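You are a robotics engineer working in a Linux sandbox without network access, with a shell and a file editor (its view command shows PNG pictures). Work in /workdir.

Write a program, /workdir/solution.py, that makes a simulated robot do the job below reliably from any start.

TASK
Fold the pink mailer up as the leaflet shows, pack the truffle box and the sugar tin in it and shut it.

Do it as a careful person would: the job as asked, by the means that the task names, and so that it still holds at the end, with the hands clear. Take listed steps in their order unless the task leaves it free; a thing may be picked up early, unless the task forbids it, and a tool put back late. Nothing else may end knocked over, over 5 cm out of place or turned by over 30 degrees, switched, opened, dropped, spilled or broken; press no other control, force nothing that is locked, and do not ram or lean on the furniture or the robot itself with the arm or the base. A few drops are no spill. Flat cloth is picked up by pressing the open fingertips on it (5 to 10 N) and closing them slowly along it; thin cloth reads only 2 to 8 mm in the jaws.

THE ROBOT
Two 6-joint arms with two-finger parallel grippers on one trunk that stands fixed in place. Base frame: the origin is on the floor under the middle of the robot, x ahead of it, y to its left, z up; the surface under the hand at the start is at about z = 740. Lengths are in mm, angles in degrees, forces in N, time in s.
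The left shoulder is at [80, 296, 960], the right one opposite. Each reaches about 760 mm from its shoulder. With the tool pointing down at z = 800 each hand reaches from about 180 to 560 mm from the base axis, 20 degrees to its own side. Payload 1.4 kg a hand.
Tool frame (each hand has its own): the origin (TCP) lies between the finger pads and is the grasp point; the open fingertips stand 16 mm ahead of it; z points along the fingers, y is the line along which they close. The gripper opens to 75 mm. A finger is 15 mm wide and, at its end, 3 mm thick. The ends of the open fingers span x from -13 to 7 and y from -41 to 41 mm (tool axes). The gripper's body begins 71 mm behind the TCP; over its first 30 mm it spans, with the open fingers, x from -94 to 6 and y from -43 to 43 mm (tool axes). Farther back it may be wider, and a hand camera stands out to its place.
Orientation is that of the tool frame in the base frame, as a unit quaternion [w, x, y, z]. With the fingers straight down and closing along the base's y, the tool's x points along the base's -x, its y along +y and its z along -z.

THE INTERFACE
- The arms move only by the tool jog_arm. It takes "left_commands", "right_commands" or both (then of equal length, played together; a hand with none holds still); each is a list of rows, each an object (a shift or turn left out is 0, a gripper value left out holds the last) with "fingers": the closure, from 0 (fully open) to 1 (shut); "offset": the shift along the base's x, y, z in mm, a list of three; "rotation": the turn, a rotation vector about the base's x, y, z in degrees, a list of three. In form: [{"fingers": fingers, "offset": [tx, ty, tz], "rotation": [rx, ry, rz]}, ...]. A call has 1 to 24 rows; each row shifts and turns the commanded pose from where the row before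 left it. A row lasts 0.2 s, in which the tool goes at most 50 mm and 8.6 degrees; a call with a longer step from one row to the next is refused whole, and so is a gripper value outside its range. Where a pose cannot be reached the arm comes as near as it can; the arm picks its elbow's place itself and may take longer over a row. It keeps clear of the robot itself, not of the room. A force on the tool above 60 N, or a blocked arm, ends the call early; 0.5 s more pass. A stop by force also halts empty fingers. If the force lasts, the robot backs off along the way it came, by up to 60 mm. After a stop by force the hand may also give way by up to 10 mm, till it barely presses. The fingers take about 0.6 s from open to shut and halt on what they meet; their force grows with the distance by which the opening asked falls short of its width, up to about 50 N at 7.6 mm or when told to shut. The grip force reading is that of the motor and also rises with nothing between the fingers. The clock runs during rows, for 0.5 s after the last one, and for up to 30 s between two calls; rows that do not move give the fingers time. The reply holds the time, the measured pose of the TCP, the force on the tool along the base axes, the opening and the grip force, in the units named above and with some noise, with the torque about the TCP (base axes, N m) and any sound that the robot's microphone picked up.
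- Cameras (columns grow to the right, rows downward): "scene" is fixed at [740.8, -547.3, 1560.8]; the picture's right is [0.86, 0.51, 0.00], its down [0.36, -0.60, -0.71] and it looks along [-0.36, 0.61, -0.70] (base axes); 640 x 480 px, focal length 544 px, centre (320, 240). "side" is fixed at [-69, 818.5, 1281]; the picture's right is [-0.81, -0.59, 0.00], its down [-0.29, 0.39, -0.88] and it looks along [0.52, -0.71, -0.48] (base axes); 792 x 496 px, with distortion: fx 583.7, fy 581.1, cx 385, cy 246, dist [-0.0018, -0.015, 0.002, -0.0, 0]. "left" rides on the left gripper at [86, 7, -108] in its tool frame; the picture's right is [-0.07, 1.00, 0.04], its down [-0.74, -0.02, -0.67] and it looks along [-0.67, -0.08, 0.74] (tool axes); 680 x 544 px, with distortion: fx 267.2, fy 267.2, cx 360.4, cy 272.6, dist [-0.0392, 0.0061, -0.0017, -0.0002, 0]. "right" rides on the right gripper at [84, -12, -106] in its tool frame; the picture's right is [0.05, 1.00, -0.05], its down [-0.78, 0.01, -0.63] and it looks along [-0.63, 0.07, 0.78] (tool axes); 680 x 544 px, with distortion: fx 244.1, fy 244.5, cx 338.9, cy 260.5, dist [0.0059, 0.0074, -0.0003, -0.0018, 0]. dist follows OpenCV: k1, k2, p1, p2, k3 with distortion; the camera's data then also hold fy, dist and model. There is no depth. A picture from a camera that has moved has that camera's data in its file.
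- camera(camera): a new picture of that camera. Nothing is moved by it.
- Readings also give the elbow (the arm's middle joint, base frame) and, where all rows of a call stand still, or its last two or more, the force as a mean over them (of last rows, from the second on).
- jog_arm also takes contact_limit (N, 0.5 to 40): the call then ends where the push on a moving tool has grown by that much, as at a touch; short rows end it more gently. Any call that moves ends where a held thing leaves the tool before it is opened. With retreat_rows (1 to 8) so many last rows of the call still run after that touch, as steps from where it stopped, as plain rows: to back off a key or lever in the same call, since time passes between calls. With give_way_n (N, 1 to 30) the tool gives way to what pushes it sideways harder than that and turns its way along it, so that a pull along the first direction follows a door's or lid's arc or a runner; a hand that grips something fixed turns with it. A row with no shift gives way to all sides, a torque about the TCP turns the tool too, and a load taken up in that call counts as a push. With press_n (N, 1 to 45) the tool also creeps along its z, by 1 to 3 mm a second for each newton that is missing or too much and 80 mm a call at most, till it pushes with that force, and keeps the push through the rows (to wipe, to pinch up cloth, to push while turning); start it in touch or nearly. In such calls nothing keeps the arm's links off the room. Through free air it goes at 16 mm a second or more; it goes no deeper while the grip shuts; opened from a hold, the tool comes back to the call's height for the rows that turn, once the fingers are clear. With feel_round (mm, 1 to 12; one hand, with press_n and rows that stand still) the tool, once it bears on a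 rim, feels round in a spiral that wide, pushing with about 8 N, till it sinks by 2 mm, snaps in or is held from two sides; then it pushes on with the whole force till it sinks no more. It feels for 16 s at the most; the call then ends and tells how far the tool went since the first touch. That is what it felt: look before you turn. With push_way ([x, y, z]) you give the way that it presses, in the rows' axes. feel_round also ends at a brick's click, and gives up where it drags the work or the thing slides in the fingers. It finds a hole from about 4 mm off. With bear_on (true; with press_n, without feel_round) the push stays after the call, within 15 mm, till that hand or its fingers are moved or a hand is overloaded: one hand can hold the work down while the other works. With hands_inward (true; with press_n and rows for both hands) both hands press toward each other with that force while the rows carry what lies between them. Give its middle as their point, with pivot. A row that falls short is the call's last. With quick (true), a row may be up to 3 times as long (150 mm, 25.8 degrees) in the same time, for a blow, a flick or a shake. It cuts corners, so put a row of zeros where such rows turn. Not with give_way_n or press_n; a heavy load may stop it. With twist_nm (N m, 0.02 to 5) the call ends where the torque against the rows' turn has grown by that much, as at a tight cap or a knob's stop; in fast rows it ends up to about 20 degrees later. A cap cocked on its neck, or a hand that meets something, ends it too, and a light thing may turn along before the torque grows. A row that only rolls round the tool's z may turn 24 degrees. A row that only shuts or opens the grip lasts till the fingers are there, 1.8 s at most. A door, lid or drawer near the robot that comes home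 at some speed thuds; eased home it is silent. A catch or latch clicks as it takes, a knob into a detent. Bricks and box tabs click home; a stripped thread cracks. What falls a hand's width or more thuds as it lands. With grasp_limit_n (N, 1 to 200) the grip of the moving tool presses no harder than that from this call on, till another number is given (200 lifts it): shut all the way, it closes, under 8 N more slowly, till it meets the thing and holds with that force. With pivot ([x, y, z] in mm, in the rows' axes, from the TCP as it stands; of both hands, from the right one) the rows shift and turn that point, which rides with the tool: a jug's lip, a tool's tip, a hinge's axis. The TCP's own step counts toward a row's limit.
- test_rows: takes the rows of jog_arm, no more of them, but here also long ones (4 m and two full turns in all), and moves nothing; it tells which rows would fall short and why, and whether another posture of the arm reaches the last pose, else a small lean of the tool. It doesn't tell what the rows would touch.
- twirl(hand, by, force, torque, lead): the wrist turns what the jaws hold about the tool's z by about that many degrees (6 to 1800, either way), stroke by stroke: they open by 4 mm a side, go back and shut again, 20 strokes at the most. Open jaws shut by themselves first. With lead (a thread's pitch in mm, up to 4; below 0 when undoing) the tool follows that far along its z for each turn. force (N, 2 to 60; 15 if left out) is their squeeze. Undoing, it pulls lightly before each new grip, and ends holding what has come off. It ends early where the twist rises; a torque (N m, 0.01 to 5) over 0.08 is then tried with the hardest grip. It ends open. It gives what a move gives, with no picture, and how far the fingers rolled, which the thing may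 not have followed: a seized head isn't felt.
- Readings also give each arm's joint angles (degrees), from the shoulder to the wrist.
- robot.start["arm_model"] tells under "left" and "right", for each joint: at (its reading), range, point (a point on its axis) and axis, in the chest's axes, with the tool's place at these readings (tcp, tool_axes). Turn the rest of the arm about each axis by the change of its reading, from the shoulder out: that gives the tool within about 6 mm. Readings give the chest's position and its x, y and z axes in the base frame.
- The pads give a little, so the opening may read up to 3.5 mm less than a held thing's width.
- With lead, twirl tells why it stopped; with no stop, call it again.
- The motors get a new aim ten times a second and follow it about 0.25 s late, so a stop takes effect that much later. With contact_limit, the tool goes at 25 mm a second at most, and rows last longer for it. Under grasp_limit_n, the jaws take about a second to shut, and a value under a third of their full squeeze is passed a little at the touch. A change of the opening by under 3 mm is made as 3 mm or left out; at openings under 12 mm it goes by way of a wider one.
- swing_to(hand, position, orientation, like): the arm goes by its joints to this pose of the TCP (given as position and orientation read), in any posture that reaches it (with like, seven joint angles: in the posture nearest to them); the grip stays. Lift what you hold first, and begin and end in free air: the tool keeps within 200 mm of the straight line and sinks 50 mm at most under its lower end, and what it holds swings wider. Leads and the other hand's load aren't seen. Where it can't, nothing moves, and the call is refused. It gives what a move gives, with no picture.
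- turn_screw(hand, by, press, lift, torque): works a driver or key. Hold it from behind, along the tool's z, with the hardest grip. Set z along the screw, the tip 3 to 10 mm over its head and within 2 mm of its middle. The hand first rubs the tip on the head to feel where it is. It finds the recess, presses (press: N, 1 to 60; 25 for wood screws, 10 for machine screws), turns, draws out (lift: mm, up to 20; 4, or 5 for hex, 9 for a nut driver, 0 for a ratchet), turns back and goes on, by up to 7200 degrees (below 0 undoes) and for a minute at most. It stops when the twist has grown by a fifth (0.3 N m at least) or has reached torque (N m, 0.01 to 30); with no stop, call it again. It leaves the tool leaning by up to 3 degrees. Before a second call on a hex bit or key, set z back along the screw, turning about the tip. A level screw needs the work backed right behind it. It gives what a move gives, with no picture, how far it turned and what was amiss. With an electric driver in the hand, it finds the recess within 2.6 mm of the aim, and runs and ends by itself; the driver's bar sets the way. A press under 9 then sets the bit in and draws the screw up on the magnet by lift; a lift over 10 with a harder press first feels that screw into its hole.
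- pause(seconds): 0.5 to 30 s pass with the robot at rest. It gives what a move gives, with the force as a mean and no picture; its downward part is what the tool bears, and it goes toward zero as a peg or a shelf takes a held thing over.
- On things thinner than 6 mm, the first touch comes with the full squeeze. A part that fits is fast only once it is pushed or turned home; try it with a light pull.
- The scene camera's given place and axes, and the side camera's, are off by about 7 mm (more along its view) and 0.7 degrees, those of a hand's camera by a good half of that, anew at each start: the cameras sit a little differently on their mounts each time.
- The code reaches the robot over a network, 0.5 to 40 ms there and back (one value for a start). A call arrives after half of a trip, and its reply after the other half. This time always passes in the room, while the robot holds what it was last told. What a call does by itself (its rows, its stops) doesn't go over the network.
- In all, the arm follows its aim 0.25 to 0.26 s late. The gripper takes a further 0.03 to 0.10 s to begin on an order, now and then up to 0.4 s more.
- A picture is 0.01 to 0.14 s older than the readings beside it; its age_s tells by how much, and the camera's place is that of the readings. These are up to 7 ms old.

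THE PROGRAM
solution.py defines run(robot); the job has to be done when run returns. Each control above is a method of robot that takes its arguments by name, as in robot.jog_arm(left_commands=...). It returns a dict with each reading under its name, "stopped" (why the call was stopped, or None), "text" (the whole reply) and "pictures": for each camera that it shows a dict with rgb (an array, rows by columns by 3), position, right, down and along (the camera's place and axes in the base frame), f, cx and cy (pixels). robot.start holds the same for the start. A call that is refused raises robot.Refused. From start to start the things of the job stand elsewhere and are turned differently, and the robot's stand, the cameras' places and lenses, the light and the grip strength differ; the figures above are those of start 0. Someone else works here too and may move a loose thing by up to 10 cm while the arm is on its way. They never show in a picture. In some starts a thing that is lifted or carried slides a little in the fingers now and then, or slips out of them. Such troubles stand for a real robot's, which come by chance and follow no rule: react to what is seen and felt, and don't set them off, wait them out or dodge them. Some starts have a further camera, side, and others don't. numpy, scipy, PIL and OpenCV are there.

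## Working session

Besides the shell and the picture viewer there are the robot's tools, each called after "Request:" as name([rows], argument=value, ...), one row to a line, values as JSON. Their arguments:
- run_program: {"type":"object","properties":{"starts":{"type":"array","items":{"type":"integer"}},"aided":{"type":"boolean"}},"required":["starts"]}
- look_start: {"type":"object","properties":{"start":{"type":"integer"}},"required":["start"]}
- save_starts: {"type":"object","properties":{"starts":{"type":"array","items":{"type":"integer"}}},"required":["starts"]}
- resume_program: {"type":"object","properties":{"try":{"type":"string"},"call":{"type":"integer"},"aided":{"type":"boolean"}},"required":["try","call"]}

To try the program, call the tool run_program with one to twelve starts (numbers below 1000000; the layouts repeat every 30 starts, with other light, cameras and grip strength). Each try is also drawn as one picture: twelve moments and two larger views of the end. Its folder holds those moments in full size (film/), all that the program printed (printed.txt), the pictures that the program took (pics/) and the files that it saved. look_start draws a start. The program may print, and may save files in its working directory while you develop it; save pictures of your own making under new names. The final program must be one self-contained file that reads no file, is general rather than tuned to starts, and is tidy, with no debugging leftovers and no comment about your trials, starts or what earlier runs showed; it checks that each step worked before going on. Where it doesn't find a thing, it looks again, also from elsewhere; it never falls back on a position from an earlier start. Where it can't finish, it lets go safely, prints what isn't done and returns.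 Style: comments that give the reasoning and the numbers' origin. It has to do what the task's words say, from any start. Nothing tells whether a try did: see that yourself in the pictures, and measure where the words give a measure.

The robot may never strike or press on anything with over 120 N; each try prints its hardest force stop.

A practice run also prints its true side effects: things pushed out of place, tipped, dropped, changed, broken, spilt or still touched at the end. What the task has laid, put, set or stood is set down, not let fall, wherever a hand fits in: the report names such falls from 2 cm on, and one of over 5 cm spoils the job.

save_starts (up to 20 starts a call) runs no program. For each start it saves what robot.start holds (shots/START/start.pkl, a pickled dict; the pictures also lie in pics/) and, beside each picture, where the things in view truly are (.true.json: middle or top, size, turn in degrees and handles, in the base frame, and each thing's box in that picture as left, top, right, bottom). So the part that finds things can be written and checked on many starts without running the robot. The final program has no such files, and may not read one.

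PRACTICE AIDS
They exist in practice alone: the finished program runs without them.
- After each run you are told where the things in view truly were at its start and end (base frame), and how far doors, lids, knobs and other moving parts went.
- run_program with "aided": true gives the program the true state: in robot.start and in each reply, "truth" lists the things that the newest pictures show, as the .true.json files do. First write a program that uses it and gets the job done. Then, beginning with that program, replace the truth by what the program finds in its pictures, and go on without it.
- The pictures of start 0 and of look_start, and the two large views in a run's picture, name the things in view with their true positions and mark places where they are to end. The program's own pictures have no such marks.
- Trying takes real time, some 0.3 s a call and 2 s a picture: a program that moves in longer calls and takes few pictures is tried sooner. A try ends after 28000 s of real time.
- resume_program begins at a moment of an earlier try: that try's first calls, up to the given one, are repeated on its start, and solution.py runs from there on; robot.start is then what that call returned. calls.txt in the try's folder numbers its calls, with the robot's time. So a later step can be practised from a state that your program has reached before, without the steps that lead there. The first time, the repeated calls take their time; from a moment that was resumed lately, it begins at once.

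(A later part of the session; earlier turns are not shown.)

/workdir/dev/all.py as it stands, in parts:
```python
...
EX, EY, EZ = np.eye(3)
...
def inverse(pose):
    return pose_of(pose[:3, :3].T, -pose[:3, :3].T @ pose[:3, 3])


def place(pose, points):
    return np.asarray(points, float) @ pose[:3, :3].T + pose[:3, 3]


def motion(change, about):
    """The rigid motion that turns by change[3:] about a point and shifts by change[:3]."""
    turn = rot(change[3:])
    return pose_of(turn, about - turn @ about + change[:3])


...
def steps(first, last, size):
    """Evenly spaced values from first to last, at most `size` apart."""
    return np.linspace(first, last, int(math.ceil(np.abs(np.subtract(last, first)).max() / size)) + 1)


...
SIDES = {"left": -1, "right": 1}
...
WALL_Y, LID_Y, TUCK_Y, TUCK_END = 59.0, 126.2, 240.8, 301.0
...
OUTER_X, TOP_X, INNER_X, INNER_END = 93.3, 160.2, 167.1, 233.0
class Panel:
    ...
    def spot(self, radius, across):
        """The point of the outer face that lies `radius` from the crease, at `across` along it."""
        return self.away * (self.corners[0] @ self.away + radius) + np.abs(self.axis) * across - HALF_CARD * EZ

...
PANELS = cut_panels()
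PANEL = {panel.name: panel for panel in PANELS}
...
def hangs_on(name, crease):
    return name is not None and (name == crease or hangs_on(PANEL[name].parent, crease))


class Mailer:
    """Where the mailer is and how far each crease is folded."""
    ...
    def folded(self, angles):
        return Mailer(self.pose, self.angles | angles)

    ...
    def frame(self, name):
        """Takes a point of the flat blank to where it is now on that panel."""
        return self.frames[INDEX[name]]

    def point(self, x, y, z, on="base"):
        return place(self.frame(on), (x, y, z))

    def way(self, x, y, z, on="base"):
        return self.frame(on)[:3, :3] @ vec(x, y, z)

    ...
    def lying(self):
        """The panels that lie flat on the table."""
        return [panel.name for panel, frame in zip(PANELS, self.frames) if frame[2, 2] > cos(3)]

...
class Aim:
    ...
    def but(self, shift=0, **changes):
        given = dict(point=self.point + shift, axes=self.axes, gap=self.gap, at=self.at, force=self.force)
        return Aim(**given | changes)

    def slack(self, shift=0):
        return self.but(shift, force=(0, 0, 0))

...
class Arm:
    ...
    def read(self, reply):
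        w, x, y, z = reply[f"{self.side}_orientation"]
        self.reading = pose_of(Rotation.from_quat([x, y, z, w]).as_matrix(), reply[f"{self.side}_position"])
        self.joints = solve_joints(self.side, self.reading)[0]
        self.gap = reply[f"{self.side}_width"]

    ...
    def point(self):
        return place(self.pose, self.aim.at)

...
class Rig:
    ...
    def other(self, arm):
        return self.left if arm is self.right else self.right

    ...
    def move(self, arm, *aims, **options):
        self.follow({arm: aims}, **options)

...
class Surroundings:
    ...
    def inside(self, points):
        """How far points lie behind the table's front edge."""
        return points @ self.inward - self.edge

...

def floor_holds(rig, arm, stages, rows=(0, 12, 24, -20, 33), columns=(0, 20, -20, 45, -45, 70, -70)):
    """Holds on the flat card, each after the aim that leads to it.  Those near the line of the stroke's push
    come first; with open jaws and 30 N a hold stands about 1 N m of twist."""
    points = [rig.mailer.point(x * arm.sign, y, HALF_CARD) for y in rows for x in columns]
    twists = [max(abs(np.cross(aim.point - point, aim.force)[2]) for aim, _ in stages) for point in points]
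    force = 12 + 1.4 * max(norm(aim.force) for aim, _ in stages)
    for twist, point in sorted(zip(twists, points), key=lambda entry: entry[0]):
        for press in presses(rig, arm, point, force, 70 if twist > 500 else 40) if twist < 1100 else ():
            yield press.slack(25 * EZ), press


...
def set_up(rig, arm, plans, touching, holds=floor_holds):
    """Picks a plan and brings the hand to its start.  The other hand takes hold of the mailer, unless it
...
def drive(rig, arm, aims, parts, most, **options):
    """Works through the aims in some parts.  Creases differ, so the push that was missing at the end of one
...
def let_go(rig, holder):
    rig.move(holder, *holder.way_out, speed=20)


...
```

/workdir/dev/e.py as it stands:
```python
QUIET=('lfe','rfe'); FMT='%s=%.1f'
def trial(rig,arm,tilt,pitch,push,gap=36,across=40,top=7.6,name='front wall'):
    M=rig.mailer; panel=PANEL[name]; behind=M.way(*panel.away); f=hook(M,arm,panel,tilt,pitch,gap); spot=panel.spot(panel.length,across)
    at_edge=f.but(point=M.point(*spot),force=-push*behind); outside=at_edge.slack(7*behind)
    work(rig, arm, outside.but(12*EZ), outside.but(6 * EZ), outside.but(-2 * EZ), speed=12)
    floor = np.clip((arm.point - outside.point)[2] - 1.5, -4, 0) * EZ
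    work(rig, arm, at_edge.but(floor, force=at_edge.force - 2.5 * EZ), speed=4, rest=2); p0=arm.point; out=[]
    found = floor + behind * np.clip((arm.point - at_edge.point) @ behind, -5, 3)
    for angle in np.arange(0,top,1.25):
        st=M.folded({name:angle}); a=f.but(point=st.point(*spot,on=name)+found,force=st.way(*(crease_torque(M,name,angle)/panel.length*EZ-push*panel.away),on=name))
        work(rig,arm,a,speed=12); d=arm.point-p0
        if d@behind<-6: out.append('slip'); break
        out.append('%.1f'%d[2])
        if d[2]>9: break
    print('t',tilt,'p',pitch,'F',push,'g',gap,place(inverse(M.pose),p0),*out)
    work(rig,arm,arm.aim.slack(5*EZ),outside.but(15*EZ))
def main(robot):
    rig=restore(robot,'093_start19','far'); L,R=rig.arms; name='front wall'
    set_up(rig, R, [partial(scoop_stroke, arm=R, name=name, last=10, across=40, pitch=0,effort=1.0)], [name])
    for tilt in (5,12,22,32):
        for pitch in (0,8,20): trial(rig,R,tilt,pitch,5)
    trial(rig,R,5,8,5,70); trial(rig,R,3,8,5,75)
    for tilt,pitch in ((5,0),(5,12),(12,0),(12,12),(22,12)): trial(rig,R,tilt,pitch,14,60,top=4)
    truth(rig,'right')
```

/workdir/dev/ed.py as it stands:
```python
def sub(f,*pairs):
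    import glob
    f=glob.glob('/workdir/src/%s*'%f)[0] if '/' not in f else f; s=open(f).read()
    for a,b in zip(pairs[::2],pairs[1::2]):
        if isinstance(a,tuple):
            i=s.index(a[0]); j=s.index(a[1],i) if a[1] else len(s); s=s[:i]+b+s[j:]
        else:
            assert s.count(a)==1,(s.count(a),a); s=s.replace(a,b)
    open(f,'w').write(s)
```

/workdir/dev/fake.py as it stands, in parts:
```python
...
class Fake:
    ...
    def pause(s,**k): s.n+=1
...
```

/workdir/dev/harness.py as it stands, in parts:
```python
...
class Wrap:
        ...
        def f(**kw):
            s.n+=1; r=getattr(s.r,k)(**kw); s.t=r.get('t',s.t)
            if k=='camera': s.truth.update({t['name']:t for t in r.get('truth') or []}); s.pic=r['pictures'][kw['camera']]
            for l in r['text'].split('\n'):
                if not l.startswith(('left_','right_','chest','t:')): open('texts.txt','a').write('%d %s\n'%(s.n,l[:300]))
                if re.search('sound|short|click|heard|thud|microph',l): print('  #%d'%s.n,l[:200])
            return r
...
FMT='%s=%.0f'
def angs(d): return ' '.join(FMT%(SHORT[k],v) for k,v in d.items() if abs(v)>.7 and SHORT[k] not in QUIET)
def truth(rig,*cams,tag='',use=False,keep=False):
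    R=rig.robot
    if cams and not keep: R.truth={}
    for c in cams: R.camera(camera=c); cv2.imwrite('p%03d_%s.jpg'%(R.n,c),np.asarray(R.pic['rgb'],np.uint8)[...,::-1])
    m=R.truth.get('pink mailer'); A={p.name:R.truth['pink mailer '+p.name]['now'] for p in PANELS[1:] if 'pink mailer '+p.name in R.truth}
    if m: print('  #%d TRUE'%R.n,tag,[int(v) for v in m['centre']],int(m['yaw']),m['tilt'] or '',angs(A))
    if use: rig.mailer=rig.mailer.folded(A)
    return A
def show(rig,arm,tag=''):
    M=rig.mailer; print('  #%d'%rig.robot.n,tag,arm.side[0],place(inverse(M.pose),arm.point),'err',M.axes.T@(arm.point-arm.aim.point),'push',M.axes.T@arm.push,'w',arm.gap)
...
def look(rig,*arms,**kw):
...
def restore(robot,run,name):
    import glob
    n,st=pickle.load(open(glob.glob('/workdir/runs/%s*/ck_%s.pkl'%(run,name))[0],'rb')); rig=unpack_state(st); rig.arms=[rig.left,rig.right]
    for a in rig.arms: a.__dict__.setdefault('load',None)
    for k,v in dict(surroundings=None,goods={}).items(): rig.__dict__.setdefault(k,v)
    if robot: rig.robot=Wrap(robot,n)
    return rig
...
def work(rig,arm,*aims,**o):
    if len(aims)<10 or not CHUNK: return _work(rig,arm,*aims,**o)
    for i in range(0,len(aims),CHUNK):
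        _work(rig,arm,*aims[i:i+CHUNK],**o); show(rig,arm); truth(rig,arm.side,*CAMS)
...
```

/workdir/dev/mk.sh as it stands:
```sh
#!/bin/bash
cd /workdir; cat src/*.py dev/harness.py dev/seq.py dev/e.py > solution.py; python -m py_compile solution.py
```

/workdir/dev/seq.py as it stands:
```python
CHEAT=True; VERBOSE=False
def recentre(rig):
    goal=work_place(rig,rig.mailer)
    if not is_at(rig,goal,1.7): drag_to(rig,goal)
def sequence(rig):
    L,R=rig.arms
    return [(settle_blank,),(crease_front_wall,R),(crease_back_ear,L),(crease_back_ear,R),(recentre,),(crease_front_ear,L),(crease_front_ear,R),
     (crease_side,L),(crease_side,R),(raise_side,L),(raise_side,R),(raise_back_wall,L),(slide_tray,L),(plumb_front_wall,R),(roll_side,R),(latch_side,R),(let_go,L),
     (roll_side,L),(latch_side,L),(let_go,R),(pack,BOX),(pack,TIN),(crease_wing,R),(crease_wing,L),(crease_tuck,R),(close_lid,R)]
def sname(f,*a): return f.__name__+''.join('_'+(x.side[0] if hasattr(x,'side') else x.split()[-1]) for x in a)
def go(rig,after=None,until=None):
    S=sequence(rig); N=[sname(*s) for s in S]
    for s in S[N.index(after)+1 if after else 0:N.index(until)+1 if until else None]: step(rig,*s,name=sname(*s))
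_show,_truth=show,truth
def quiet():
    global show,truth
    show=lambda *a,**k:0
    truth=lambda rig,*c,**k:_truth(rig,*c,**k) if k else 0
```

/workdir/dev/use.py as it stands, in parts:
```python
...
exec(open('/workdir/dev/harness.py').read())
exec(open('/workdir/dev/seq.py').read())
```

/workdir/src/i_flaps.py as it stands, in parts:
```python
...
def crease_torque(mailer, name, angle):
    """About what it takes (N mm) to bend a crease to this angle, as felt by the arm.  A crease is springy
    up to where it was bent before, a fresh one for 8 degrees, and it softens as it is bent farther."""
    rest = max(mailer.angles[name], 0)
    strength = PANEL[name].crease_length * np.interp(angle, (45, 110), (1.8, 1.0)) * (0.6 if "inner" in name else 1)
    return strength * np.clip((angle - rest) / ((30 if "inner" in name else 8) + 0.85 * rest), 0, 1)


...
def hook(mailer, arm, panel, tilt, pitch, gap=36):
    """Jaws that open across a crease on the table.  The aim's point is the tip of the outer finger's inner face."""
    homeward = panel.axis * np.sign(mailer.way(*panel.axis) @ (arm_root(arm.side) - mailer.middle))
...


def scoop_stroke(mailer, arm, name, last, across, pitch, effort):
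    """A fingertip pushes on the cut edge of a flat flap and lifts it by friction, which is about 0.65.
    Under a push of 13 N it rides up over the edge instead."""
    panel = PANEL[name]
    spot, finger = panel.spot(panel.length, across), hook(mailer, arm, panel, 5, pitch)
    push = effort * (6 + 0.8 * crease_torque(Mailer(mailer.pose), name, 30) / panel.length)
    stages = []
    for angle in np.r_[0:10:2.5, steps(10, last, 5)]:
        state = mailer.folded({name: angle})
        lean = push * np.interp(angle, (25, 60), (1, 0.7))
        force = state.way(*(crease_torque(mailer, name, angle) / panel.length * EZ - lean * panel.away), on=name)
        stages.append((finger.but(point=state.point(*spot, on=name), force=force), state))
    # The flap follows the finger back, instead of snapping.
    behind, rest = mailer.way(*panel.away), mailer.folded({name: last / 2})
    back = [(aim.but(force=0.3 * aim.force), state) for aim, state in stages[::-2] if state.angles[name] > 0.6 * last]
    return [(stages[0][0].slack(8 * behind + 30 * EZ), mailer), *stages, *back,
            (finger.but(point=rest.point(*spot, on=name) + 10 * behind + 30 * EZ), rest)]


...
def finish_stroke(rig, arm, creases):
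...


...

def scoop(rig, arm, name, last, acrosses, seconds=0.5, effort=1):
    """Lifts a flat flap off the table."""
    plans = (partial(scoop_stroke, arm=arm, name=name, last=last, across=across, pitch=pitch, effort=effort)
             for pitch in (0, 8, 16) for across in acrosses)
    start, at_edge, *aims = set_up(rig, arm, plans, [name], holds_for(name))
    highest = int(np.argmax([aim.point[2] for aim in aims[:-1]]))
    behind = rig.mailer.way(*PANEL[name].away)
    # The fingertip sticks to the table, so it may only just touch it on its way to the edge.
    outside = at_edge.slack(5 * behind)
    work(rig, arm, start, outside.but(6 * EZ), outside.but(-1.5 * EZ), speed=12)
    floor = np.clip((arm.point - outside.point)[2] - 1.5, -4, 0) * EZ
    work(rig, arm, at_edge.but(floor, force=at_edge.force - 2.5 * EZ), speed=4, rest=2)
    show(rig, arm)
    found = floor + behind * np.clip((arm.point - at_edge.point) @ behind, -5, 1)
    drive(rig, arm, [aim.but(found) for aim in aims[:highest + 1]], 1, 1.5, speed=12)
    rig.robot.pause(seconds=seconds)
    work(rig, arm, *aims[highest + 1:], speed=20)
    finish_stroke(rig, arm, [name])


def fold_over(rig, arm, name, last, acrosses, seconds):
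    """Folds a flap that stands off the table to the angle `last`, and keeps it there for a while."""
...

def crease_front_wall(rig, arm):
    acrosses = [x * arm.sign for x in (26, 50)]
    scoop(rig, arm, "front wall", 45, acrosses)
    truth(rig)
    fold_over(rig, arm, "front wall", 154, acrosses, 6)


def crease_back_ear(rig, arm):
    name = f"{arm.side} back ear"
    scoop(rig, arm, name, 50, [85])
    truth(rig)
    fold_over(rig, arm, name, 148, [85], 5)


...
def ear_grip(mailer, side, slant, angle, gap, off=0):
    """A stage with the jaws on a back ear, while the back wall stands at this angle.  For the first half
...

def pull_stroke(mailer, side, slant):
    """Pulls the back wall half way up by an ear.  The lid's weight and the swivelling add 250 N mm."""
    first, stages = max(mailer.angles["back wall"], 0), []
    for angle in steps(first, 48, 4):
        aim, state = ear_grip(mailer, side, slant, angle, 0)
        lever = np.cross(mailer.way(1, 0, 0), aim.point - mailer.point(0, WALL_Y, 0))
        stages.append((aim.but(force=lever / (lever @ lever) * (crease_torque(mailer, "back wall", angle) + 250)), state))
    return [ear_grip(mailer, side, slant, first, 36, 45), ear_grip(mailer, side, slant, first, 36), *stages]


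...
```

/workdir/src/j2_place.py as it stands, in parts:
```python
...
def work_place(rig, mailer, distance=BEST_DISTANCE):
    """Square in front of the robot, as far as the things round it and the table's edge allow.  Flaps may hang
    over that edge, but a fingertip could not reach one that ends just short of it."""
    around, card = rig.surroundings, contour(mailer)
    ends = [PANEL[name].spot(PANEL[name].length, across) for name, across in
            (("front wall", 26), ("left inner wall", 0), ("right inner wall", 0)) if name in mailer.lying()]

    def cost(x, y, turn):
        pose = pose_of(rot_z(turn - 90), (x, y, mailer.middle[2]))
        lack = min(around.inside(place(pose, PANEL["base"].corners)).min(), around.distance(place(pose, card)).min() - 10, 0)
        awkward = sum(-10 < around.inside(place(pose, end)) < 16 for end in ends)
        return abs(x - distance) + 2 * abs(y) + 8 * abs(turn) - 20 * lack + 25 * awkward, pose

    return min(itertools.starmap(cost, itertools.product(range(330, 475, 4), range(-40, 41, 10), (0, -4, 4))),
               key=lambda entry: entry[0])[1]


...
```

Request:
resume_program(try="093_start19", call=95, aided=true)

```text
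start 19: the program ran to its end; ended at 318 s after 143 calls; force stops 0; side effects: gift is still touched; picture: runs/098_start19/film.png
truly, at the start (base frame, mm): pink mailer middle [485.0, -52.0, 741.0], turned -122.0 degrees; truffle box middle [491.0, 223.0, 751.0], turned 176.0 degrees; pink mailer inside top [488.0, -54.0, 742.0], turned -122.0 degrees; sugar tin middle [465.0, -319.0, 749.0], turned 62.0 degrees; battery middle [258.0, -553.0, 755.0], turned -112.0 degrees; battery middle [297.0, -569.0, 755.0], turned -112.0 degrees; battery rest middle [277.0, -561.0, 747.0], turned -112.0 degrees; white globe middle [397.0, -532.0, 765.0], turned 18.0 degrees; pink mailer front wall middle [407.0, -4.0, 741.0], turned to 0.0 degrees (shut 90.0, open 0.0); white globe middle [416.0, -590.0, 765.0], turned 18.0 degrees; pink mailer right front ear middle [346.0, -103.0, 741.0], turned to -0.0 degrees (shut 90.0, open 0.0); white globe middle [455.0, -512.0, 765.0], turned 18.0 degrees; pink mailer left front ear middle [469.0, 95.0, 741.0], turned to -0.0 degrees (shut 90.0, open 0.0); globe holder middle [436.0, -551.0, 745.0], turned -72.0 degrees; white globe middle [474.0, -570.0, 765.0], turned 18.0 degrees; pink mailer right outer wall middle [418.0, -160.0, 741.0], turned to -0.0 degrees (shut 90.0, open 0.0)
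truly, at the end (base frame, mm): pink mailer middle [502.0, 10.0, 741.0], turned -75.0 degrees; truffle box middle [552.0, 293.0, 751.0], turned -154.0 degrees; pink mailer inside top [506.0, 11.0, 742.0], turned -75.0 degrees; sugar tin middle [465.0, -319.0, 749.0], turned 62.0 degrees; pink mailer front wall middle [413.0, -14.0, 741.0], turned to 0.8 degrees (shut 90.0, open 0.0); pink mailer left outer wall middle [470.0, 133.0, 741.0], turned to 0.0 degrees (shut 90.0, open 0.0); pink mailer back wall middle [592.0, 33.0, 741.0], turned to 0.0 degrees (shut 90.0, open 0.0); pink mailer left back ear middle [561.0, 145.0, 741.0], turned to 0.2 degrees (shut 90.0, open 0.0); pink mailer left wall top middle [461.0, 168.0, 741.0], turned to 0.1 degrees (shut 90.0, open 0.0); pink mailer right front ear middle [443.0, -126.0, 741.0], turned to 0.0 degrees (shut 90.0, open 0.0); pink mailer left front ear middle [385.0, 99.0, 741.0], turned to 0.0 degrees (shut 90.0, open 0.0); pink mailer left inner wall middle [452.0, 203.0, 741.0], turned to 0.0 degrees (shut 90.0, open 0.0); pink mailer left lid wing middle [653.0, 159.0, 741.0], turned to 0.0 degrees (shut 90.0, open 0.0); pink mailer lid middle [680.0, 56.0, 741.0], turned to -0.0 degrees (shut 90.0, open 0.0); pink mailer right back ear middle [620.0, -80.0, 741.0], turned to 0.2 degrees (shut 90.0, open 0.0); pink mailer right outer wall middle [534.0, -113.0, 741.0], turned to 0.1 degrees (shut 90.0, open 0.0)
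truly, parts that move: pink mailer front wall turns from 90 (shut) to 0 (open) degrees: 0 at the start, 0 to 9.1 on the way, 0.8 at the end; pink mailer right front ear turns from 90 (shut) to 0 (open) degrees: -0 at the start, -0 to -0 on the way, 0 at the end; pink mailer left front ear turns from 90 (shut) to 0 (open) degrees: -0 at the start, -0 to -0 on the way, 0 at the end; pink mailer right outer wall turns from 90 (shut) to 0 (open) degrees: -0 at the start, -0 to 0.1 on the way, 0.1 at the end; pink mailer right back ear turns from 90 (shut) to 0 (open) degrees: 0.2 at the start, 0.2 to 0.2 on the way, 0.2 at the end; pink mailer left back ear turns from 90 (shut) to 0 (open) degrees: 0.1 at the start, 0.1 to 0.2 on the way, 0.2 at the end; pink mailer left outer wall turns from 90 (shut) to 0 (open) degrees: -0 at the start, -0 to 0.1 on the way, 0 at the end; pink mailer right wall top turns from 90 (shut) to 0 (open) degrees: 0.1 at the start, 0 to 0.1 on the way, -0 at the end
   room 2
   ('1', '2 arms link-1 link-9') [-45.  33.] [ 6.2 -1.5 -7.7]
t 5 p 0 F 5 g 36 [  41.1 -126.1   -0.1] 0.7 2.1 2.0 3.5 6.9 9.9
t 5 p 8 F 5 g 36 [  41.4 -125.2   -0.4] 1.6 2.6 slip
t 5 p 20 F 5 g 36 [  42.3 -125.7   -0.8] 1.4 1.7 2.1 3.4 6.2 7.2 8.9
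t 12 p 0 F 5 g 36 [  41.1 -125.1    0.2] -0.1 -0.2 0.8 3.6 4.9 7.2 9.4
t 12 p 8 F 5 g 36 [  40.8 -124.8   -0.2] 0.1 2.1 2.7 3.6 6.6 7.7 10.5
t 12 p 20 F 5 g 36 [  40.6 -124.7   -0.4] 0.2 0.2 1.9 2.8 4.1 5.8 8.7
t 22 p 0 F 5 g 36 [  40.3 -123.7    0.8] -0.1 1.4 2.1 3.5 4.6 6.4 8.8
t 22 p 8 F 5 g 36 [  40.3 -123.1    0.3] -0.4 0.6 2.2 3.3 3.9 7.3 slip
t 22 p 20 F 5 g 36 [  41.2 -121.     2.3] slip
t 32 p 0 F 5 g 36 [  39.7 -122.3    1.2] 0.8 0.7 0.9 slip
t 32 p 8 F 5 g 36 [  39.8 -109.8    4.1] slip
t 32 p 20 F 5 g 36 [  41.3 -122.     2.4] -0.6 slip
t 5 p 8 F 5 g 70 [  41.3 -122.7   -0.5] 0.3 0.8 1.9 slip
t 3 p 8 F 5 g 75 [  42.4 -122.9   -0.7] 0.9 2.6 2.8 4.3 4.5 3.5 slip
t 5 p 0 F 14 g 60 [  52.3 -115.9   -0.4] slip
t 5 p 12 F 14 g 60 [  49.6 -100.    -1. ] slip
t 12 p 0 F 14 g 60 [ 41.7 -80.1   7.8] 1.6 3.0 3.2 3.3
t 12 p 12 F 14 g 60 [ 27.1 -29.2  34.6] slip
t 22 p 12 F 14 g 60 [ 32.9 -43.8  37.5] slip
  #238 TRUE  [502, 10, 741] -75  fw=0.8
```

```bash
cd /workdir/dev
python - <<'E'
s=open('e.py').read(); s=s[:s.index('def main')].replace('across=40','across=22').replace('np.arange(0,top,1.25)','(0,2,4,6,7.5)')+'''def main(robot):
    rig=restore(robot,'093_start19','far'); L,R=rig.arms; name='front wall'
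    for push in (7,10,13):
        set_up(rig, R, [partial(scoop_stroke, arm=R, name=name, last=10, across=22, pitch=18,effort=push/10)], [name]); print(place(inverse(rig.mailer.pose),L.point),L.gap)
        for tilt in (5,10,14,18):
            for pitch in (14,22): trial(rig,R,tilt,pitch,push)
        finish_stroke(rig,R,[]); truth(rig)
'''
open('e.py','w').write(s)
E
./mk.sh
```

```text
(no output)
```

Request:
resume_program(try="093_start19", call=95, aided=true)

```text
start 19: the program ran to its end; ended at 371 s after 179 calls; force stops 0; side effects: none; picture: runs/099_start19/film.png
truly, at the start (base frame, mm): pink mailer middle [485.0, -52.0, 741.0], turned -122.0 degrees; truffle box middle [491.0, 223.0, 751.0], turned 176.0 degrees; pink mailer inside top [488.0, -54.0, 742.0], turned -122.0 degrees; sugar tin middle [465.0, -319.0, 749.0], turned 62.0 degrees; battery middle [258.0, -553.0, 755.0], turned -112.0 degrees; battery middle [297.0, -569.0, 755.0], turned -112.0 degrees; battery rest middle [277.0, -561.0, 747.0], turned -112.0 degrees; white globe middle [397.0, -532.0, 765.0], turned 18.0 degrees; pink mailer front wall middle [407.0, -4.0, 741.0], turned to 0.0 degrees (shut 90.0, open 0.0); white globe middle [416.0, -590.0, 765.0], turned 18.0 degrees; pink mailer right front ear middle [346.0, -103.0, 741.0], turned to -0.0 degrees (shut 90.0, open 0.0); white globe middle [455.0, -512.0, 765.0], turned 18.0 degrees; pink mailer left front ear middle [469.0, 95.0, 741.0], turned to -0.0 degrees (shut 90.0, open 0.0); globe holder middle [436.0, -551.0, 745.0], turned -72.0 degrees; white globe middle [474.0, -570.0, 765.0], turned 18.0 degrees; pink mailer right outer wall middle [418.0, -160.0, 741.0], turned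 to -0.0 degrees (shut 90.0, open 0.0)
truly, at the end (base frame, mm): pink mailer middle [496.0, 11.0, 741.0], turned -79.0 degrees; truffle box middle [552.0, 293.0, 751.0], turned -154.0 degrees; pink mailer inside top [500.0, 11.0, 743.0], turned -79.0 degrees; sugar tin middle [465.0, -319.0, 749.0], turned 62.0 degrees; pink mailer front wall middle [406.0, -6.0, 741.0], turned to 0.7 degrees (shut 90.0, open 0.0); pink mailer left outer wall middle [473.0, 135.0, 741.0], turned to 0.0 degrees (shut 90.0, open 0.0); pink mailer back wall middle [587.0, 28.0, 741.0], turned to -0.0 degrees (shut 90.0, open 0.0); pink mailer left back ear middle [565.0, 142.0, 741.0], turned to 0.1 degrees (shut 90.0, open 0.0); pink mailer right front ear middle [428.0, -120.0, 742.0], turned to 0.3 degrees (shut 90.0, open 0.0); pink mailer left wall top middle [466.0, 172.0, 741.0], turned to 0.1 degrees (shut 90.0, open 0.0); pink mailer left front ear middle [385.0, 108.0, 741.0], turned to 0.0 degrees (shut 90.0, open 0.0); pink mailer left inner wall middle [460.0, 207.0, 741.0], turned to -0.0 degrees (shut 90.0, open 0.0); pink mailer right outer wall middle [520.0, -114.0, 741.0], turned to 0.1 degrees (shut 90.0, open 0.0); pink mailer lid middle [677.0, 44.0, 741.0], turned to 0.0 degrees (shut 90.0, open 0.0); pink mailer left lid wing middle [657.0, 149.0, 741.0], turned to 0.0 degrees (shut 90.0, open 0.0); pink mailer right back ear middle [607.0, -87.0, 741.0], turned to 0.1 degrees (shut 90.0, open 0.0)
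truly, parts that move: pink mailer front wall turns from 90 (shut) to 0 (open) degrees: 0 at the start, 0 to 9.6 on the way, 0.7 at the end; pink mailer right front ear turns from 90 (shut) to 0 (open) degrees: -0 at the start, -0 to 0.4 on the way, 0.3 at the end; pink mailer left front ear turns from 90 (shut) to 0 (open) degrees: -0 at the start, -0 to -0 on the way, 0 at the end; pink mailer right outer wall turns from 90 (shut) to 0 (open) degrees: -0 at the start, -0 to 0.1 on the way, 0.1 at the end; pink mailer right back ear turns from 90 (shut) to 0 (open) degrees: 0.2 at the start, 0.1 to 0.2 on the way, 0.1 at the end; pink mailer left back ear turns from 90 (shut) to 0 (open) degrees: 0.1 at the start, 0.1 to 0.1 on the way, 0.1 at the end; pink mailer left outer wall turns from 90 (shut) to 0 (open) degrees: -0 at the start, -0 to 0.1 on the way, 0 at the end; pink mailer right wall top turns from 90 (shut) to 0 (open) degrees: 0.1 at the start, 0 to 0.1 on the way, -0 at the end
[-42.3  13.4   7.1] 70.0
t 5 p 14 F 7 g 36 [  23.1 -125.8   -1.1] 0.5 2.2 4.0 8.7 9.3
t 5 p 22 F 7 g 36 [  24.1 -125.5   -1.1] -0.1 2.4 4.0 6.7 9.0
t 10 p 14 F 7 g 36 [  25.2 -124.5   -0.8] 0.9 1.4 3.9 7.2 10.7
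t 10 p 22 F 7 g 36 [  24.1 -124.3   -1. ] -0.3 1.2 3.3 6.8 8.9
t 14 p 14 F 7 g 36 [  24.6 -123.    -0.4] -0.1 0.6 2.8 7.1 9.8
t 14 p 22 F 7 g 36 [  24.3 -122.7   -0.9] -0.5 1.0 3.5 5.5 7.9
t 18 p 14 F 7 g 36 [  24.5 -122.1   -0.2] -0.2 2.0 3.4 slip
t 18 p 22 F 7 g 36 [  26.8 -121.3   -0.2] -1.0 0.2 2.6 5.0 8.2
  #168 TRUE  [483, 11, 741] -88  
[-43.3  32.5   3.1] 70.0
t 5 p 14 F 10 g 36 [  27.  -125.9   -1. ] -0.4 1.9 3.7 6.1 9.1
t 5 p 22 F 10 g 36 [  26.4 -125.1   -1.7] 0.3 1.7 4.9 7.0 10.6
t 10 p 14 F 10 g 36 [  26.3 -122.1   -1.1] 1.4 2.6 3.4 slip
t 10 p 22 F 10 g 36 [  25.2 -121.9   -1.3] -0.2 1.5 3.1 6.7 9.0
t 14 p 14 F 10 g 36 [ 13.9 -58.9  25.3] slip
t 14 p 22 F 10 g 36 [ 18.9 -60.8  26. ] slip
t 18 p 14 F 10 g 36 [ 16.7 -66.2  24.8] slip
t 18 p 22 F 10 g 36 [ 19.9 -64.7  27. ] slip
  #223 TRUE  [487, 10, 741] -85  
   room 2
   ('5', '2 r own [ 39  35 100   3   2 -53]') [-45.  12.] [ 6.1 -2.1 -7.7]
[-42.   11.8   3.8] 70.0
t 5 p 14 F 13 g 36 [  28.2 -123.8   -1.9] -0.3 2.2 slip
t 5 p 22 F 13 g 36 [  30.  -119.3   -2.1] 0.5 2.3 slip
t 10 p 14 F 13 g 36 [ 23.3 -80.   11.8] 1.5 2.6 3.1 3.5 3.8
t 10 p 22 F 13 g 36 [ 17.  -29.6  40.3] slip
t 14 p 14 F 13 g 36 [ 22.1 -73.7  17.7] 1.4 2.5 3.6 slip
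t 14 p 22 F 13 g 36 [ 15.7 -34.3  43.2] slip
t 18 p 14 F 13 g 36 [ 12.7 -42.9  40.8] slip
t 18 p 22 F 13 g 36 [ 17.2 -39.1  45.1] slip
  #274 TRUE  [496, 11, 741] -79
```

```bash
cd /workdir/dev
cat > p.py <<'E'
from ed import sub
sub('i_','''lifts it by friction, which is about 0.65.
    Under a push of 13 N it rides up over the edge instead."""''','''lifts it by friction, which is about 0.8.
    From a push of 10 N on it may ride up over the edge instead."""''','hook(mailer, arm, panel, 5, pitch)','hook(mailer, arm, panel, 7, pitch)','(6 + 0.8 * crease','(4 + 0.75 * crease')
E
python p.py; cat > e.py <<'E'
QUIET=('lfe','rfe'); FMT='%s=%.1f'
def main(robot):
    rig=restore(robot,'093_start19','far'); L,R=rig.arms
    scoop(rig,R,'front wall',45,[26,50]); truth(rig)
    for a in rig.arms:
        scoop(rig,a,a.side+' inner wall',66,[0,-15],6); truth(rig)
        scoop(rig,a,a.side+' back ear',50,[85]); truth(rig)
E
./mk.sh
```

```text
(no output)
```

Request:
resume_program(try="093_start19", call=95, aided=true)

```text
start 19: the program ran to its end; ended at 294 s after 73 calls; force stops 0; side effects: none; picture: runs/100_start19/film.png
truly, at the start (base frame, mm): pink mailer middle [485.0, -52.0, 741.0], turned -122.0 degrees; truffle box middle [491.0, 223.0, 751.0], turned 176.0 degrees; pink mailer inside top [488.0, -54.0, 742.0], turned -122.0 degrees; sugar tin middle [465.0, -319.0, 749.0], turned 62.0 degrees; battery middle [258.0, -553.0, 755.0], turned -112.0 degrees; battery middle [297.0, -569.0, 755.0], turned -112.0 degrees; battery rest middle [277.0, -561.0, 747.0], turned -112.0 degrees; white globe middle [397.0, -532.0, 765.0], turned 18.0 degrees; pink mailer front wall middle [407.0, -4.0, 741.0], turned to 0.0 degrees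 (shut 90.0, open 0.0); white globe middle [416.0, -590.0, 765.0], turned 18.0 degrees; pink mailer right front ear middle [346.0, -103.0, 741.0], turned to -0.0 degrees (shut 90.0, open 0.0); white globe middle [455.0, -512.0, 765.0], turned 18.0 degrees; pink mailer left front ear middle [469.0, 95.0, 741.0], turned to -0.0 degrees (shut 90.0, open 0.0); globe holder middle [436.0, -551.0, 745.0], turned -72.0 degrees; white globe middle [474.0, -570.0, 765.0], turned 18.0 degrees; pink mailer right outer wall middle [418.0, -160.0, 741.0], turned to -0.0 degrees (shut 90.0, open 0.0)
truly, at the end (base frame, mm): pink mailer middle [483.0, 10.0, 741.0], turned -88.0 degrees; truffle box middle [552.0, 293.0, 751.0], turned -154.0 degrees; pink mailer inside top [487.0, 10.0, 743.0], turned -88.0 degrees; sugar tin middle [465.0, -319.0, 749.0], turned 62.0 degrees; pink mailer back wall middle [575.0, 13.0, 741.0], turned to -0.0 degrees (shut 90.0, open 0.0); pink mailer right back ear middle [578.0, -100.0, 752.0], turned to 25.8 degrees (shut 90.0, open 0.0); pink mailer left back ear middle [569.0, 127.0, 752.0], turned to 25.2 degrees (shut 90.0, open 0.0); pink mailer right outer wall middle [488.0, -117.0, 741.0], turned to 0.0 degrees (shut 90.0, open 0.0); pink mailer right wall top middle [489.0, -154.0, 741.0], turned to 2.4 degrees (shut 90.0, open 0.0); pink mailer lid middle [666.0, 17.0, 741.0], turned to 0.0 degrees (shut 90.0, open 0.0); pink mailer right lid wing middle [671.0, -90.0, 741.0], turned to 0.0 degrees (shut 90.0, open 0.0); pink mailer right inner wall middle [491.0, -190.0, 742.0], turned to -1.5 degrees (shut 90.0, open 0.0); pink mailer left outer wall middle [478.0, 137.0, 741.0], turned to 0.0 degrees (shut 90.0, open 0.0); pink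 mailer left lid wing middle [662.0, 124.0, 741.0], turned to 0.0 degrees (shut 90.0, open 0.0); pink mailer left wall top middle [476.0, 173.0, 741.0], turned to 2.4 degrees (shut 90.0, open 0.0); pink mailer front wall middle [391.0, 6.0, 741.0], turned to 0.0 degrees (shut 90.0, open 0.0)
truly, parts that move: pink mailer front wall turns from 90 (shut) to 0 (open) degrees: 0 at the start, 0 to 0 on the way, 0 at the end; pink mailer right front ear turns from 90 (shut) to 0 (open) degrees: -0 at the start, -0 to -0 on the way, 0 at the end; pink mailer left front ear turns from 90 (shut) to 0 (open) degrees: -0 at the start, -0 to -0 on the way, 0 at the end; pink mailer right outer wall turns from 90 (shut) to 0 (open) degrees: -0 at the start, -0 to -0 on the way, 0 at the end; pink mailer right back ear turns from 90 (shut) to 0 (open) degrees: 0.2 at the start, 0 to 54.1 on the way, 25.8 at the end; pink mailer left back ear turns from 90 (shut) to 0 (open) degrees: 0.1 at the start, -0 to 52.8 on the way, 25.2 at the end; pink mailer left outer wall turns from 90 (shut) to 0 (open) degrees: -0 at the start, -0 to -0 on the way, 0 at the end; pink mailer right wall top turns from 90 (shut) to 0 (open) degrees: 0.1 at the start, 0 to 2.4 on the way, 2.4 at the end
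  #103  r [  29.  -124.9   -0.6] err [3.  0.6 1.5] push [-0.4  7.5 -2.9] w 36.7
  #110 TRUE  [482, 10, 741] -88  
  #118  l [-230.7    0.3   -2.3] err [2.3 0.3 0.5] push [ 4.8 -0.1 -2.4] w 36.4
  #125 TRUE  [482, 10, 741] -88  lwt=2.4 liw=-1.6
  #132  l [-145.4   85.    -1.3] err [0.6 0.  2.5] push [ 5.5  0.9 -4.2] w 36.4
  #139 TRUE  [483, 10, 741] -88  lbe=25.2 lwt=2.4 liw=-1.6
  #147  r [232.5  -1.4  -1. ] err [-0.5 -1.4  2. ] push [-5.2  0.3 -3.7] w 36.4
  #154 TRUE  [483, 10, 741] -88  lbe=25.2 lwt=2.4 rwt=2.4 riw=-1.5
  #161  r [145.6  84.3  -0.7] err [-0.4 -0.7  1.6] push [-5.5  0.7 -3.8] w 36.4
  #168 TRUE  [483, 10, 741] -88  lbe=25.2 lwt=2.4 rbe=25.8 rwt=2.4 riw=-1.5
```

```bash
cd /workdir/dev
cat > e.py <<'E'
QUIET=('lfe','rfe'); FMT='%s=%.1f'
def trial(rig,arm,name,across,pitch,tilt,push,top,dang=2.5):
    set_up(rig, arm, [partial(scoop_stroke, arm=arm, name=name, last=top, across=across, pitch=pitch,effort=1)], [name])
    M=rig.mailer; panel=PANEL[name]; behind=M.way(*panel.away); f=hook(M,arm,panel,tilt,pitch); spot=panel.spot(panel.length,across)
    at_edge=f.but(point=M.point(*spot),force=-push*behind); outside=at_edge.slack(7*behind)
    work(rig, arm, outside.but(12*EZ), outside.but(6 * EZ), outside.but(-2 * EZ), speed=12)
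    floor = np.clip((arm.point - outside.point)[2] - 1.5, -4, 0) * EZ
    work(rig, arm, at_edge.but(floor, force=at_edge.force - 2.5 * EZ), speed=4, rest=2); p0=arm.point
    found = p0-at_edge.point; print(name,'t',tilt,'F',push)
    for angle in np.arange(0,top,dang):
        st=M.folded({name:angle}); a=f.but(point=st.point(*spot,on=name)+found,force=st.way(*(crease_torque(M,name,angle)/panel.length*EZ-push*panel.away),on=name))
        work(rig,arm,a,speed=12); d=arm.point-a.point; rig.robot.truth={}; rig.robot.camera(camera=arm.side); T=rig.robot.truth
        A={p.name:T['pink mailer '+p.name]['now'] for p in PANELS[1:] if 'pink mailer '+p.name in T}; tr=M.folded(A); F=inverse(tr.frame(name))
        q=place(F,arm.point-found)-spot; w=F[:3,:3]@arm.push
        print(' %.0f: %s rel %.1f %.1f push %.1f lift %.1f'%(angle,angs({k:v for k,v in A.items() if hangs_on(name,k)}),q@panel.away,q[2],-w@panel.away,w[2]))
        if d@behind<-10: break
    work(rig,arm,arm.aim.slack(5*EZ),outside.but(40*EZ)); finish_stroke(rig,arm,[]); truth(rig)
def main(robot):
    rig=restore(robot,'093_start19','far'); L,R=rig.arms
    trial(rig,R,'front wall',22,18,6,7,26)
    trial(rig,L,'left inner wall',0,8,6,5.4,46,5)
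    trial(rig,R,'right inner wall',0,8,6,7,46,5)
E
./mk.sh
```

```text
(no output)
```

Request:
resume_program(try="093_start19", call=95, aided=true)

```text
start 19: the program ran to its end; ended at 242 s after 85 calls; force stops 0; side effects: none; picture: runs/101_start19/film.png
truly, at the start (base frame, mm): pink mailer middle [485.0, -52.0, 741.0], turned -122.0 degrees; truffle box middle [491.0, 223.0, 751.0], turned 176.0 degrees; pink mailer inside top [488.0, -54.0, 742.0], turned -122.0 degrees; sugar tin middle [465.0, -319.0, 749.0], turned 62.0 degrees; battery middle [258.0, -553.0, 755.0], turned -112.0 degrees; battery middle [297.0, -569.0, 755.0], turned -112.0 degrees; battery rest middle [277.0, -561.0, 747.0], turned -112.0 degrees; white globe middle [397.0, -532.0, 765.0], turned 18.0 degrees; pink mailer front wall middle [407.0, -4.0, 741.0], turned to 0.0 degrees (shut 90.0, open 0.0); white globe middle [416.0, -590.0, 765.0], turned 18.0 degrees; pink mailer right front ear middle [346.0, -103.0, 741.0], turned to -0.0 degrees (shut 90.0, open 0.0); white globe middle [455.0, -512.0, 765.0], turned 18.0 degrees; pink mailer left front ear middle [469.0, 95.0, 741.0], turned to -0.0 degrees (shut 90.0, open 0.0); globe holder middle [436.0, -551.0, 745.0], turned -72.0 degrees; white globe middle [474.0, -570.0, 765.0], turned 18.0 degrees; pink mailer right outer wall middle [418.0, -160.0, 741.0], turned to -0.0 degrees (shut 90.0, open 0.0)
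truly, at the end (base frame, mm): pink mailer middle [481.0, 11.0, 741.0], turned -89.0 degrees; truffle box middle [552.0, 293.0, 751.0], turned -154.0 degrees; pink mailer inside top [485.0, 11.0, 743.0], turned -89.0 degrees; sugar tin middle [465.0, -319.0, 749.0], turned 62.0 degrees; pink mailer right inner wall middle [484.0, -189.0, 745.0], turned to 5.5 degrees (shut 90.0, open 0.0); pink mailer right wall top middle [483.0, -153.0, 741.0], turned to 1.4 degrees (shut 90.0, open 0.0); pink mailer left outer wall middle [479.0, 138.0, 741.0], turned to 0.0 degrees (shut 90.0, open 0.0); pink mailer right outer wall middle [483.0, -116.0, 741.0], turned to 0.0 degrees (shut 90.0, open 0.0); pink mailer front wall middle [388.0, 10.0, 741.0], turned to 0.0 degrees (shut 90.0, open 0.0); pink mailer back wall middle [573.0, 13.0, 741.0], turned to -0.0 degrees (shut 90.0, open 0.0); pink mailer left front ear middle [388.0, 126.0, 741.0], turned to 0.0 degrees (shut 90.0, open 0.0); pink mailer left back ear middle [570.0, 129.0, 741.0], turned to 0.1 degrees (shut 90.0, open 0.0); pink mailer left wall top middle [478.0, 175.0, 741.0], turned to 4.4 degrees (shut 90.0, open 0.0); pink mailer right back ear middle [574.0, -104.0, 741.0], turned to 0.2 degrees (shut 90.0, open 0.0); pink mailer right front ear middle [391.0, -107.0, 741.0], turned to 0.0 degrees (shut 90.0, open 0.0); pink mailer left inner wall middle [477.0, 211.0, 746.0], turned to 3.2 degrees (shut 90.0, open 0.0)
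truly, parts that move: pink mailer front wall turns from 90 (shut) to 0 (open) degrees: 0 at the start, 0 to 5.7 on the way, 0 at the end; pink mailer right front ear turns from 90 (shut) to 0 (open) degrees: -0 at the start, -0 to -0 on the way, 0 at the end; pink mailer left front ear turns from 90 (shut) to 0 (open) degrees: -0 at the start, -0 to -0 on the way, 0 at the end; pink mailer right outer wall turns from 90 (shut) to 0 (open) degrees: -0 at the start, -0 to 2.4 on the way, 0 at the end; pink mailer right back ear turns from 90 (shut) to 0 (open) degrees: 0.2 at the start, 0.2 to 0.2 on the way, 0.2 at the end; pink mailer left back ear turns from 90 (shut) to 0 (open) degrees: 0.1 at the start, 0.1 to 0.1 on the way, 0.1 at the end; pink mailer left outer wall turns from 90 (shut) to 0 (open) degrees: -0 at the start, -0 to 3.2 on the way, 0 at the end; pink mailer right wall top turns from 90 (shut) to 0 (open) degrees: 0.1 at the start, 0 to 16.5 on the way, 1.4 at the end
front wall t 6 F 7
 0:  rel 0.1 0.2 push 6.9 lift -0.3
 2: fw=2.8 rel 0.5 0.1 push 6.8 lift 1.5
 5: fw=5.7 rel 0.2 0.0 push 6.9 lift 2.8
 8:  rel -28.6 19.8 push 4.0 lift 1.5
  #116 TRUE  [481, 11, 741] -89  
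left inner wall t 6 F 5.4
 0:  rel -0.2 0.4 push 5.0 lift -0.0
 5: low=2.0 rel -0.1 -0.4 push 5.0 lift 0.2
 10: low=2.4 lwt=1.4 liw=1.2 rel -0.1 -0.3 push 4.9 lift 1.6
 15: low=3.0 lwt=3.5 liw=3.2 rel -0.0 -0.1 push 5.1 lift 1.4
 20: low=3.0 lwt=5.8 liw=5.6 rel -0.4 -0.4 push 5.1 lift 1.8
 25: low=3.1 lwt=7.8 liw=7.6 rel -0.2 -0.1 push 5.3 lift 2.1
 30: low=3.2 lwt=10.5 liw=10.3 rel -0.4 -0.3 push 5.4 lift 2.2
 35: low=3.0 lwt=13.2 liw=13.0 rel -0.4 -0.3 push 5.7 lift 1.9
 40: low=2.8 lwt=14.7 liw=14.5 rel -0.3 0.2 push 5.6 lift 2.3
 45: lwt=21.1 liw=18.2 rel -0.1 -0.1 push 4.9 lift 3.0
  #148 TRUE  [481, 11, 741] -89  lwt=4.4 liw=3.2
right inner wall t 6 F 7
 0:  rel -0.1 0.5 push 6.8 lift -0.2
 5: row=0.8 rel 0.3 0.4 push 6.7 lift 1.3
 10: row=2.3 rwt=0.8 rel 0.1 0.4 push 6.6 lift 1.5
 15: row=2.3 rwt=3.8 riw=3.5 rel -0.1 0.4 push 6.9 lift 1.3
 20: row=2.4 rwt=6.1 riw=5.8 rel 0.1 0.1 push 6.8 lift 1.6
 25: row=1.0 rwt=10.5 riw=10.4 rel -0.0 -0.3 push 7.1 lift 1.4
 30: rwt=13.6 riw=13.6 rel -0.2 -0.3 push 6.8 lift 2.1
 35: rwt=15.3 riw=15.9 rel -0.1 -0.3 push 6.7 lift 2.4
 40: rwt=16.0 riw=18.7 rel -0.1 0.0 push 6.5 lift 2.6
 45: rwt=16.5 riw=22.7 rel -0.3 0.2 push 6.6 lift 2.4
  #180 TRUE  [481, 11, 741] -89  lwt=4.4 liw=3.2 rwt=1.4 riw=5.5
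```

```bash
cd /workdir/dev
cat > p.py <<'E'
from ed import sub
sub('i_',('def scoop_stroke','    # The flap follows the finger back, instead of snapping.\n'),'''def scoop_stroke(mailer, arm, name, last, across, pitch, push):
    """A fingertip pushes on the cut edge of a flat flap and lifts it by friction."""
    panel, stages = PANEL[name], []
    spot, finger = panel.spot(panel.length, across), hook(mailer, arm, panel, 6, pitch)
    for angle in np.r_[0:10:2.5, steps(10, last, 5)]:
        state = mailer.folded({name: angle})
        force = state.way(*(crease_torque(mailer, name, angle) / panel.length * EZ - push * panel.away), on=name)
        stages.append((finger.but(point=state.point(*spot, on=name), force=force), state))
''','seconds=0.5, effort=1):','seconds=0.5, push=6.8):','pitch=pitch, effort=effort)\n             for pitch in (0, 8, 16)','pitch=pitch, push=push)\n             for pitch in (8, 0, 16, 24)',
('def crease_front_wall','def crease_back_ear'),'''def crease_front_wall(rig, arm):
    fold_over(rig, arm, "front wall", 154, [x * arm.sign for x in (26, 50)], 6)


''',
'def pull_stroke(','''def tip_stroke(mailer, side, slant):
    """Tips the whole blank up by a back ear, round the front wall's crease.  Its weight adds 100 N mm."""
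    crease = mailer.point(0, -WALL_Y, 0)

    def stage(angle, gap, off=0, pull=0):
        tipped = Mailer(motion(np.r_[0, 0, 0, mailer.way(angle, 0, 0)], crease) @ mailer.pose, mailer.angles | {"front wall": angle})
        aim, state = ear_grip(tipped, side, slant, 0, gap, off)
        lever = np.cross(mailer.way(1, 0, 0), aim.point - crease)
        return aim.but(force=pull * lever / (lever @ lever) * (crease_torque(mailer, "front wall", angle) + 100)), state

    return [stage(0, 36, 45), stage(0, 36), *(stage(angle, 0, pull=1) for angle in steps(0, 40, 4)),
            *(stage(angle, 0) for angle in (30, 20, 10, 0)), stage(0, 30), stage(0, 30), stage(0, 30, 45)]


def lift_front_wall(rig, arm):
    """This crease is too long and stiff for a fingertip's friction.  So the wall is held down, and the rest lifted."""
    plans = (partial(tip_stroke, side=arm.side, slant=slant) for slant in (0, 8, 16, 24))
    start, astride, *aims = set_up(rig, arm, plans, [f"{arm.side} back ear"],
                                   partial(floor_holds, rows=(-92,), columns=(20, 45, 0, 60), gaps=(20,)))
    rig.move(arm, start, astride, speed=15)
    rig.move(arm, astride.but(gap=0), rest=3)
    drive(rig, arm, aims[:-7], 2, 2)
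    rig.robot.pause(seconds=3)
    show(rig, arm); truth(rig, "scene")
    work(rig, arm, *aims[-7:-5])
    let_go(rig, rig.other(arm))
    rig.move(arm, *aims[-5:], speed=15)
    rig.mailer = rig.mailer.folded({"front wall": 18})
    look(rig, *rig.arms, creases={"front wall": 8})


def pull_stroke(''')
sub('h_','columns=(0, 20, -20, 45, -45, 70, -70)):','columns=(0, 20, -20, 45, -45, 70, -70), gaps=(40, 70)):','70 if twist > 500 else 40)','gaps[-1] if twist > 500 else gaps[0])','yield press.slack(25 * EZ), press','yield press.slack(30 * EZ), press')
sub('j2','''    ends = [PANEL[name].spot(PANEL[name].length, across) for name, across in
            (("front wall", 26), ("left inner wall", 0), ("right inner wall", 0)) if name in mailer.lying()]
''','''    ends = [(INNER_END * sign, 0, 0) for side, sign in SIDES.items() if f"{side} inner wall" in mailer.lying()]
    borne = [*PANEL["base"].corners, *([(0, -108, 0), (60, -108, 0)] if "front wall" in mailer.lying() else [])]
''','around.inside(place(pose, PANEL["base"].corners))','around.inside(place(pose, borne))')
sub('/workdir/dev/seq.py','(crease_front_wall,R),(crease_back_ear,L),(crease_back_ear,R),','(crease_back_ear,L),(crease_back_ear,R),(lift_front_wall,L),(crease_front_wall,R),')
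E
python p.py; cat > e.py <<'E'
FMT='%s=%.1f'
def main(robot):
    rig=restore(robot,'090_start19','settle_blank'); L,R=rig.arms; rig.packed={}
    recentre(rig); go(rig,'settle_blank','raise_side_r')
E
./mk.sh
```

```text
(no output)
```

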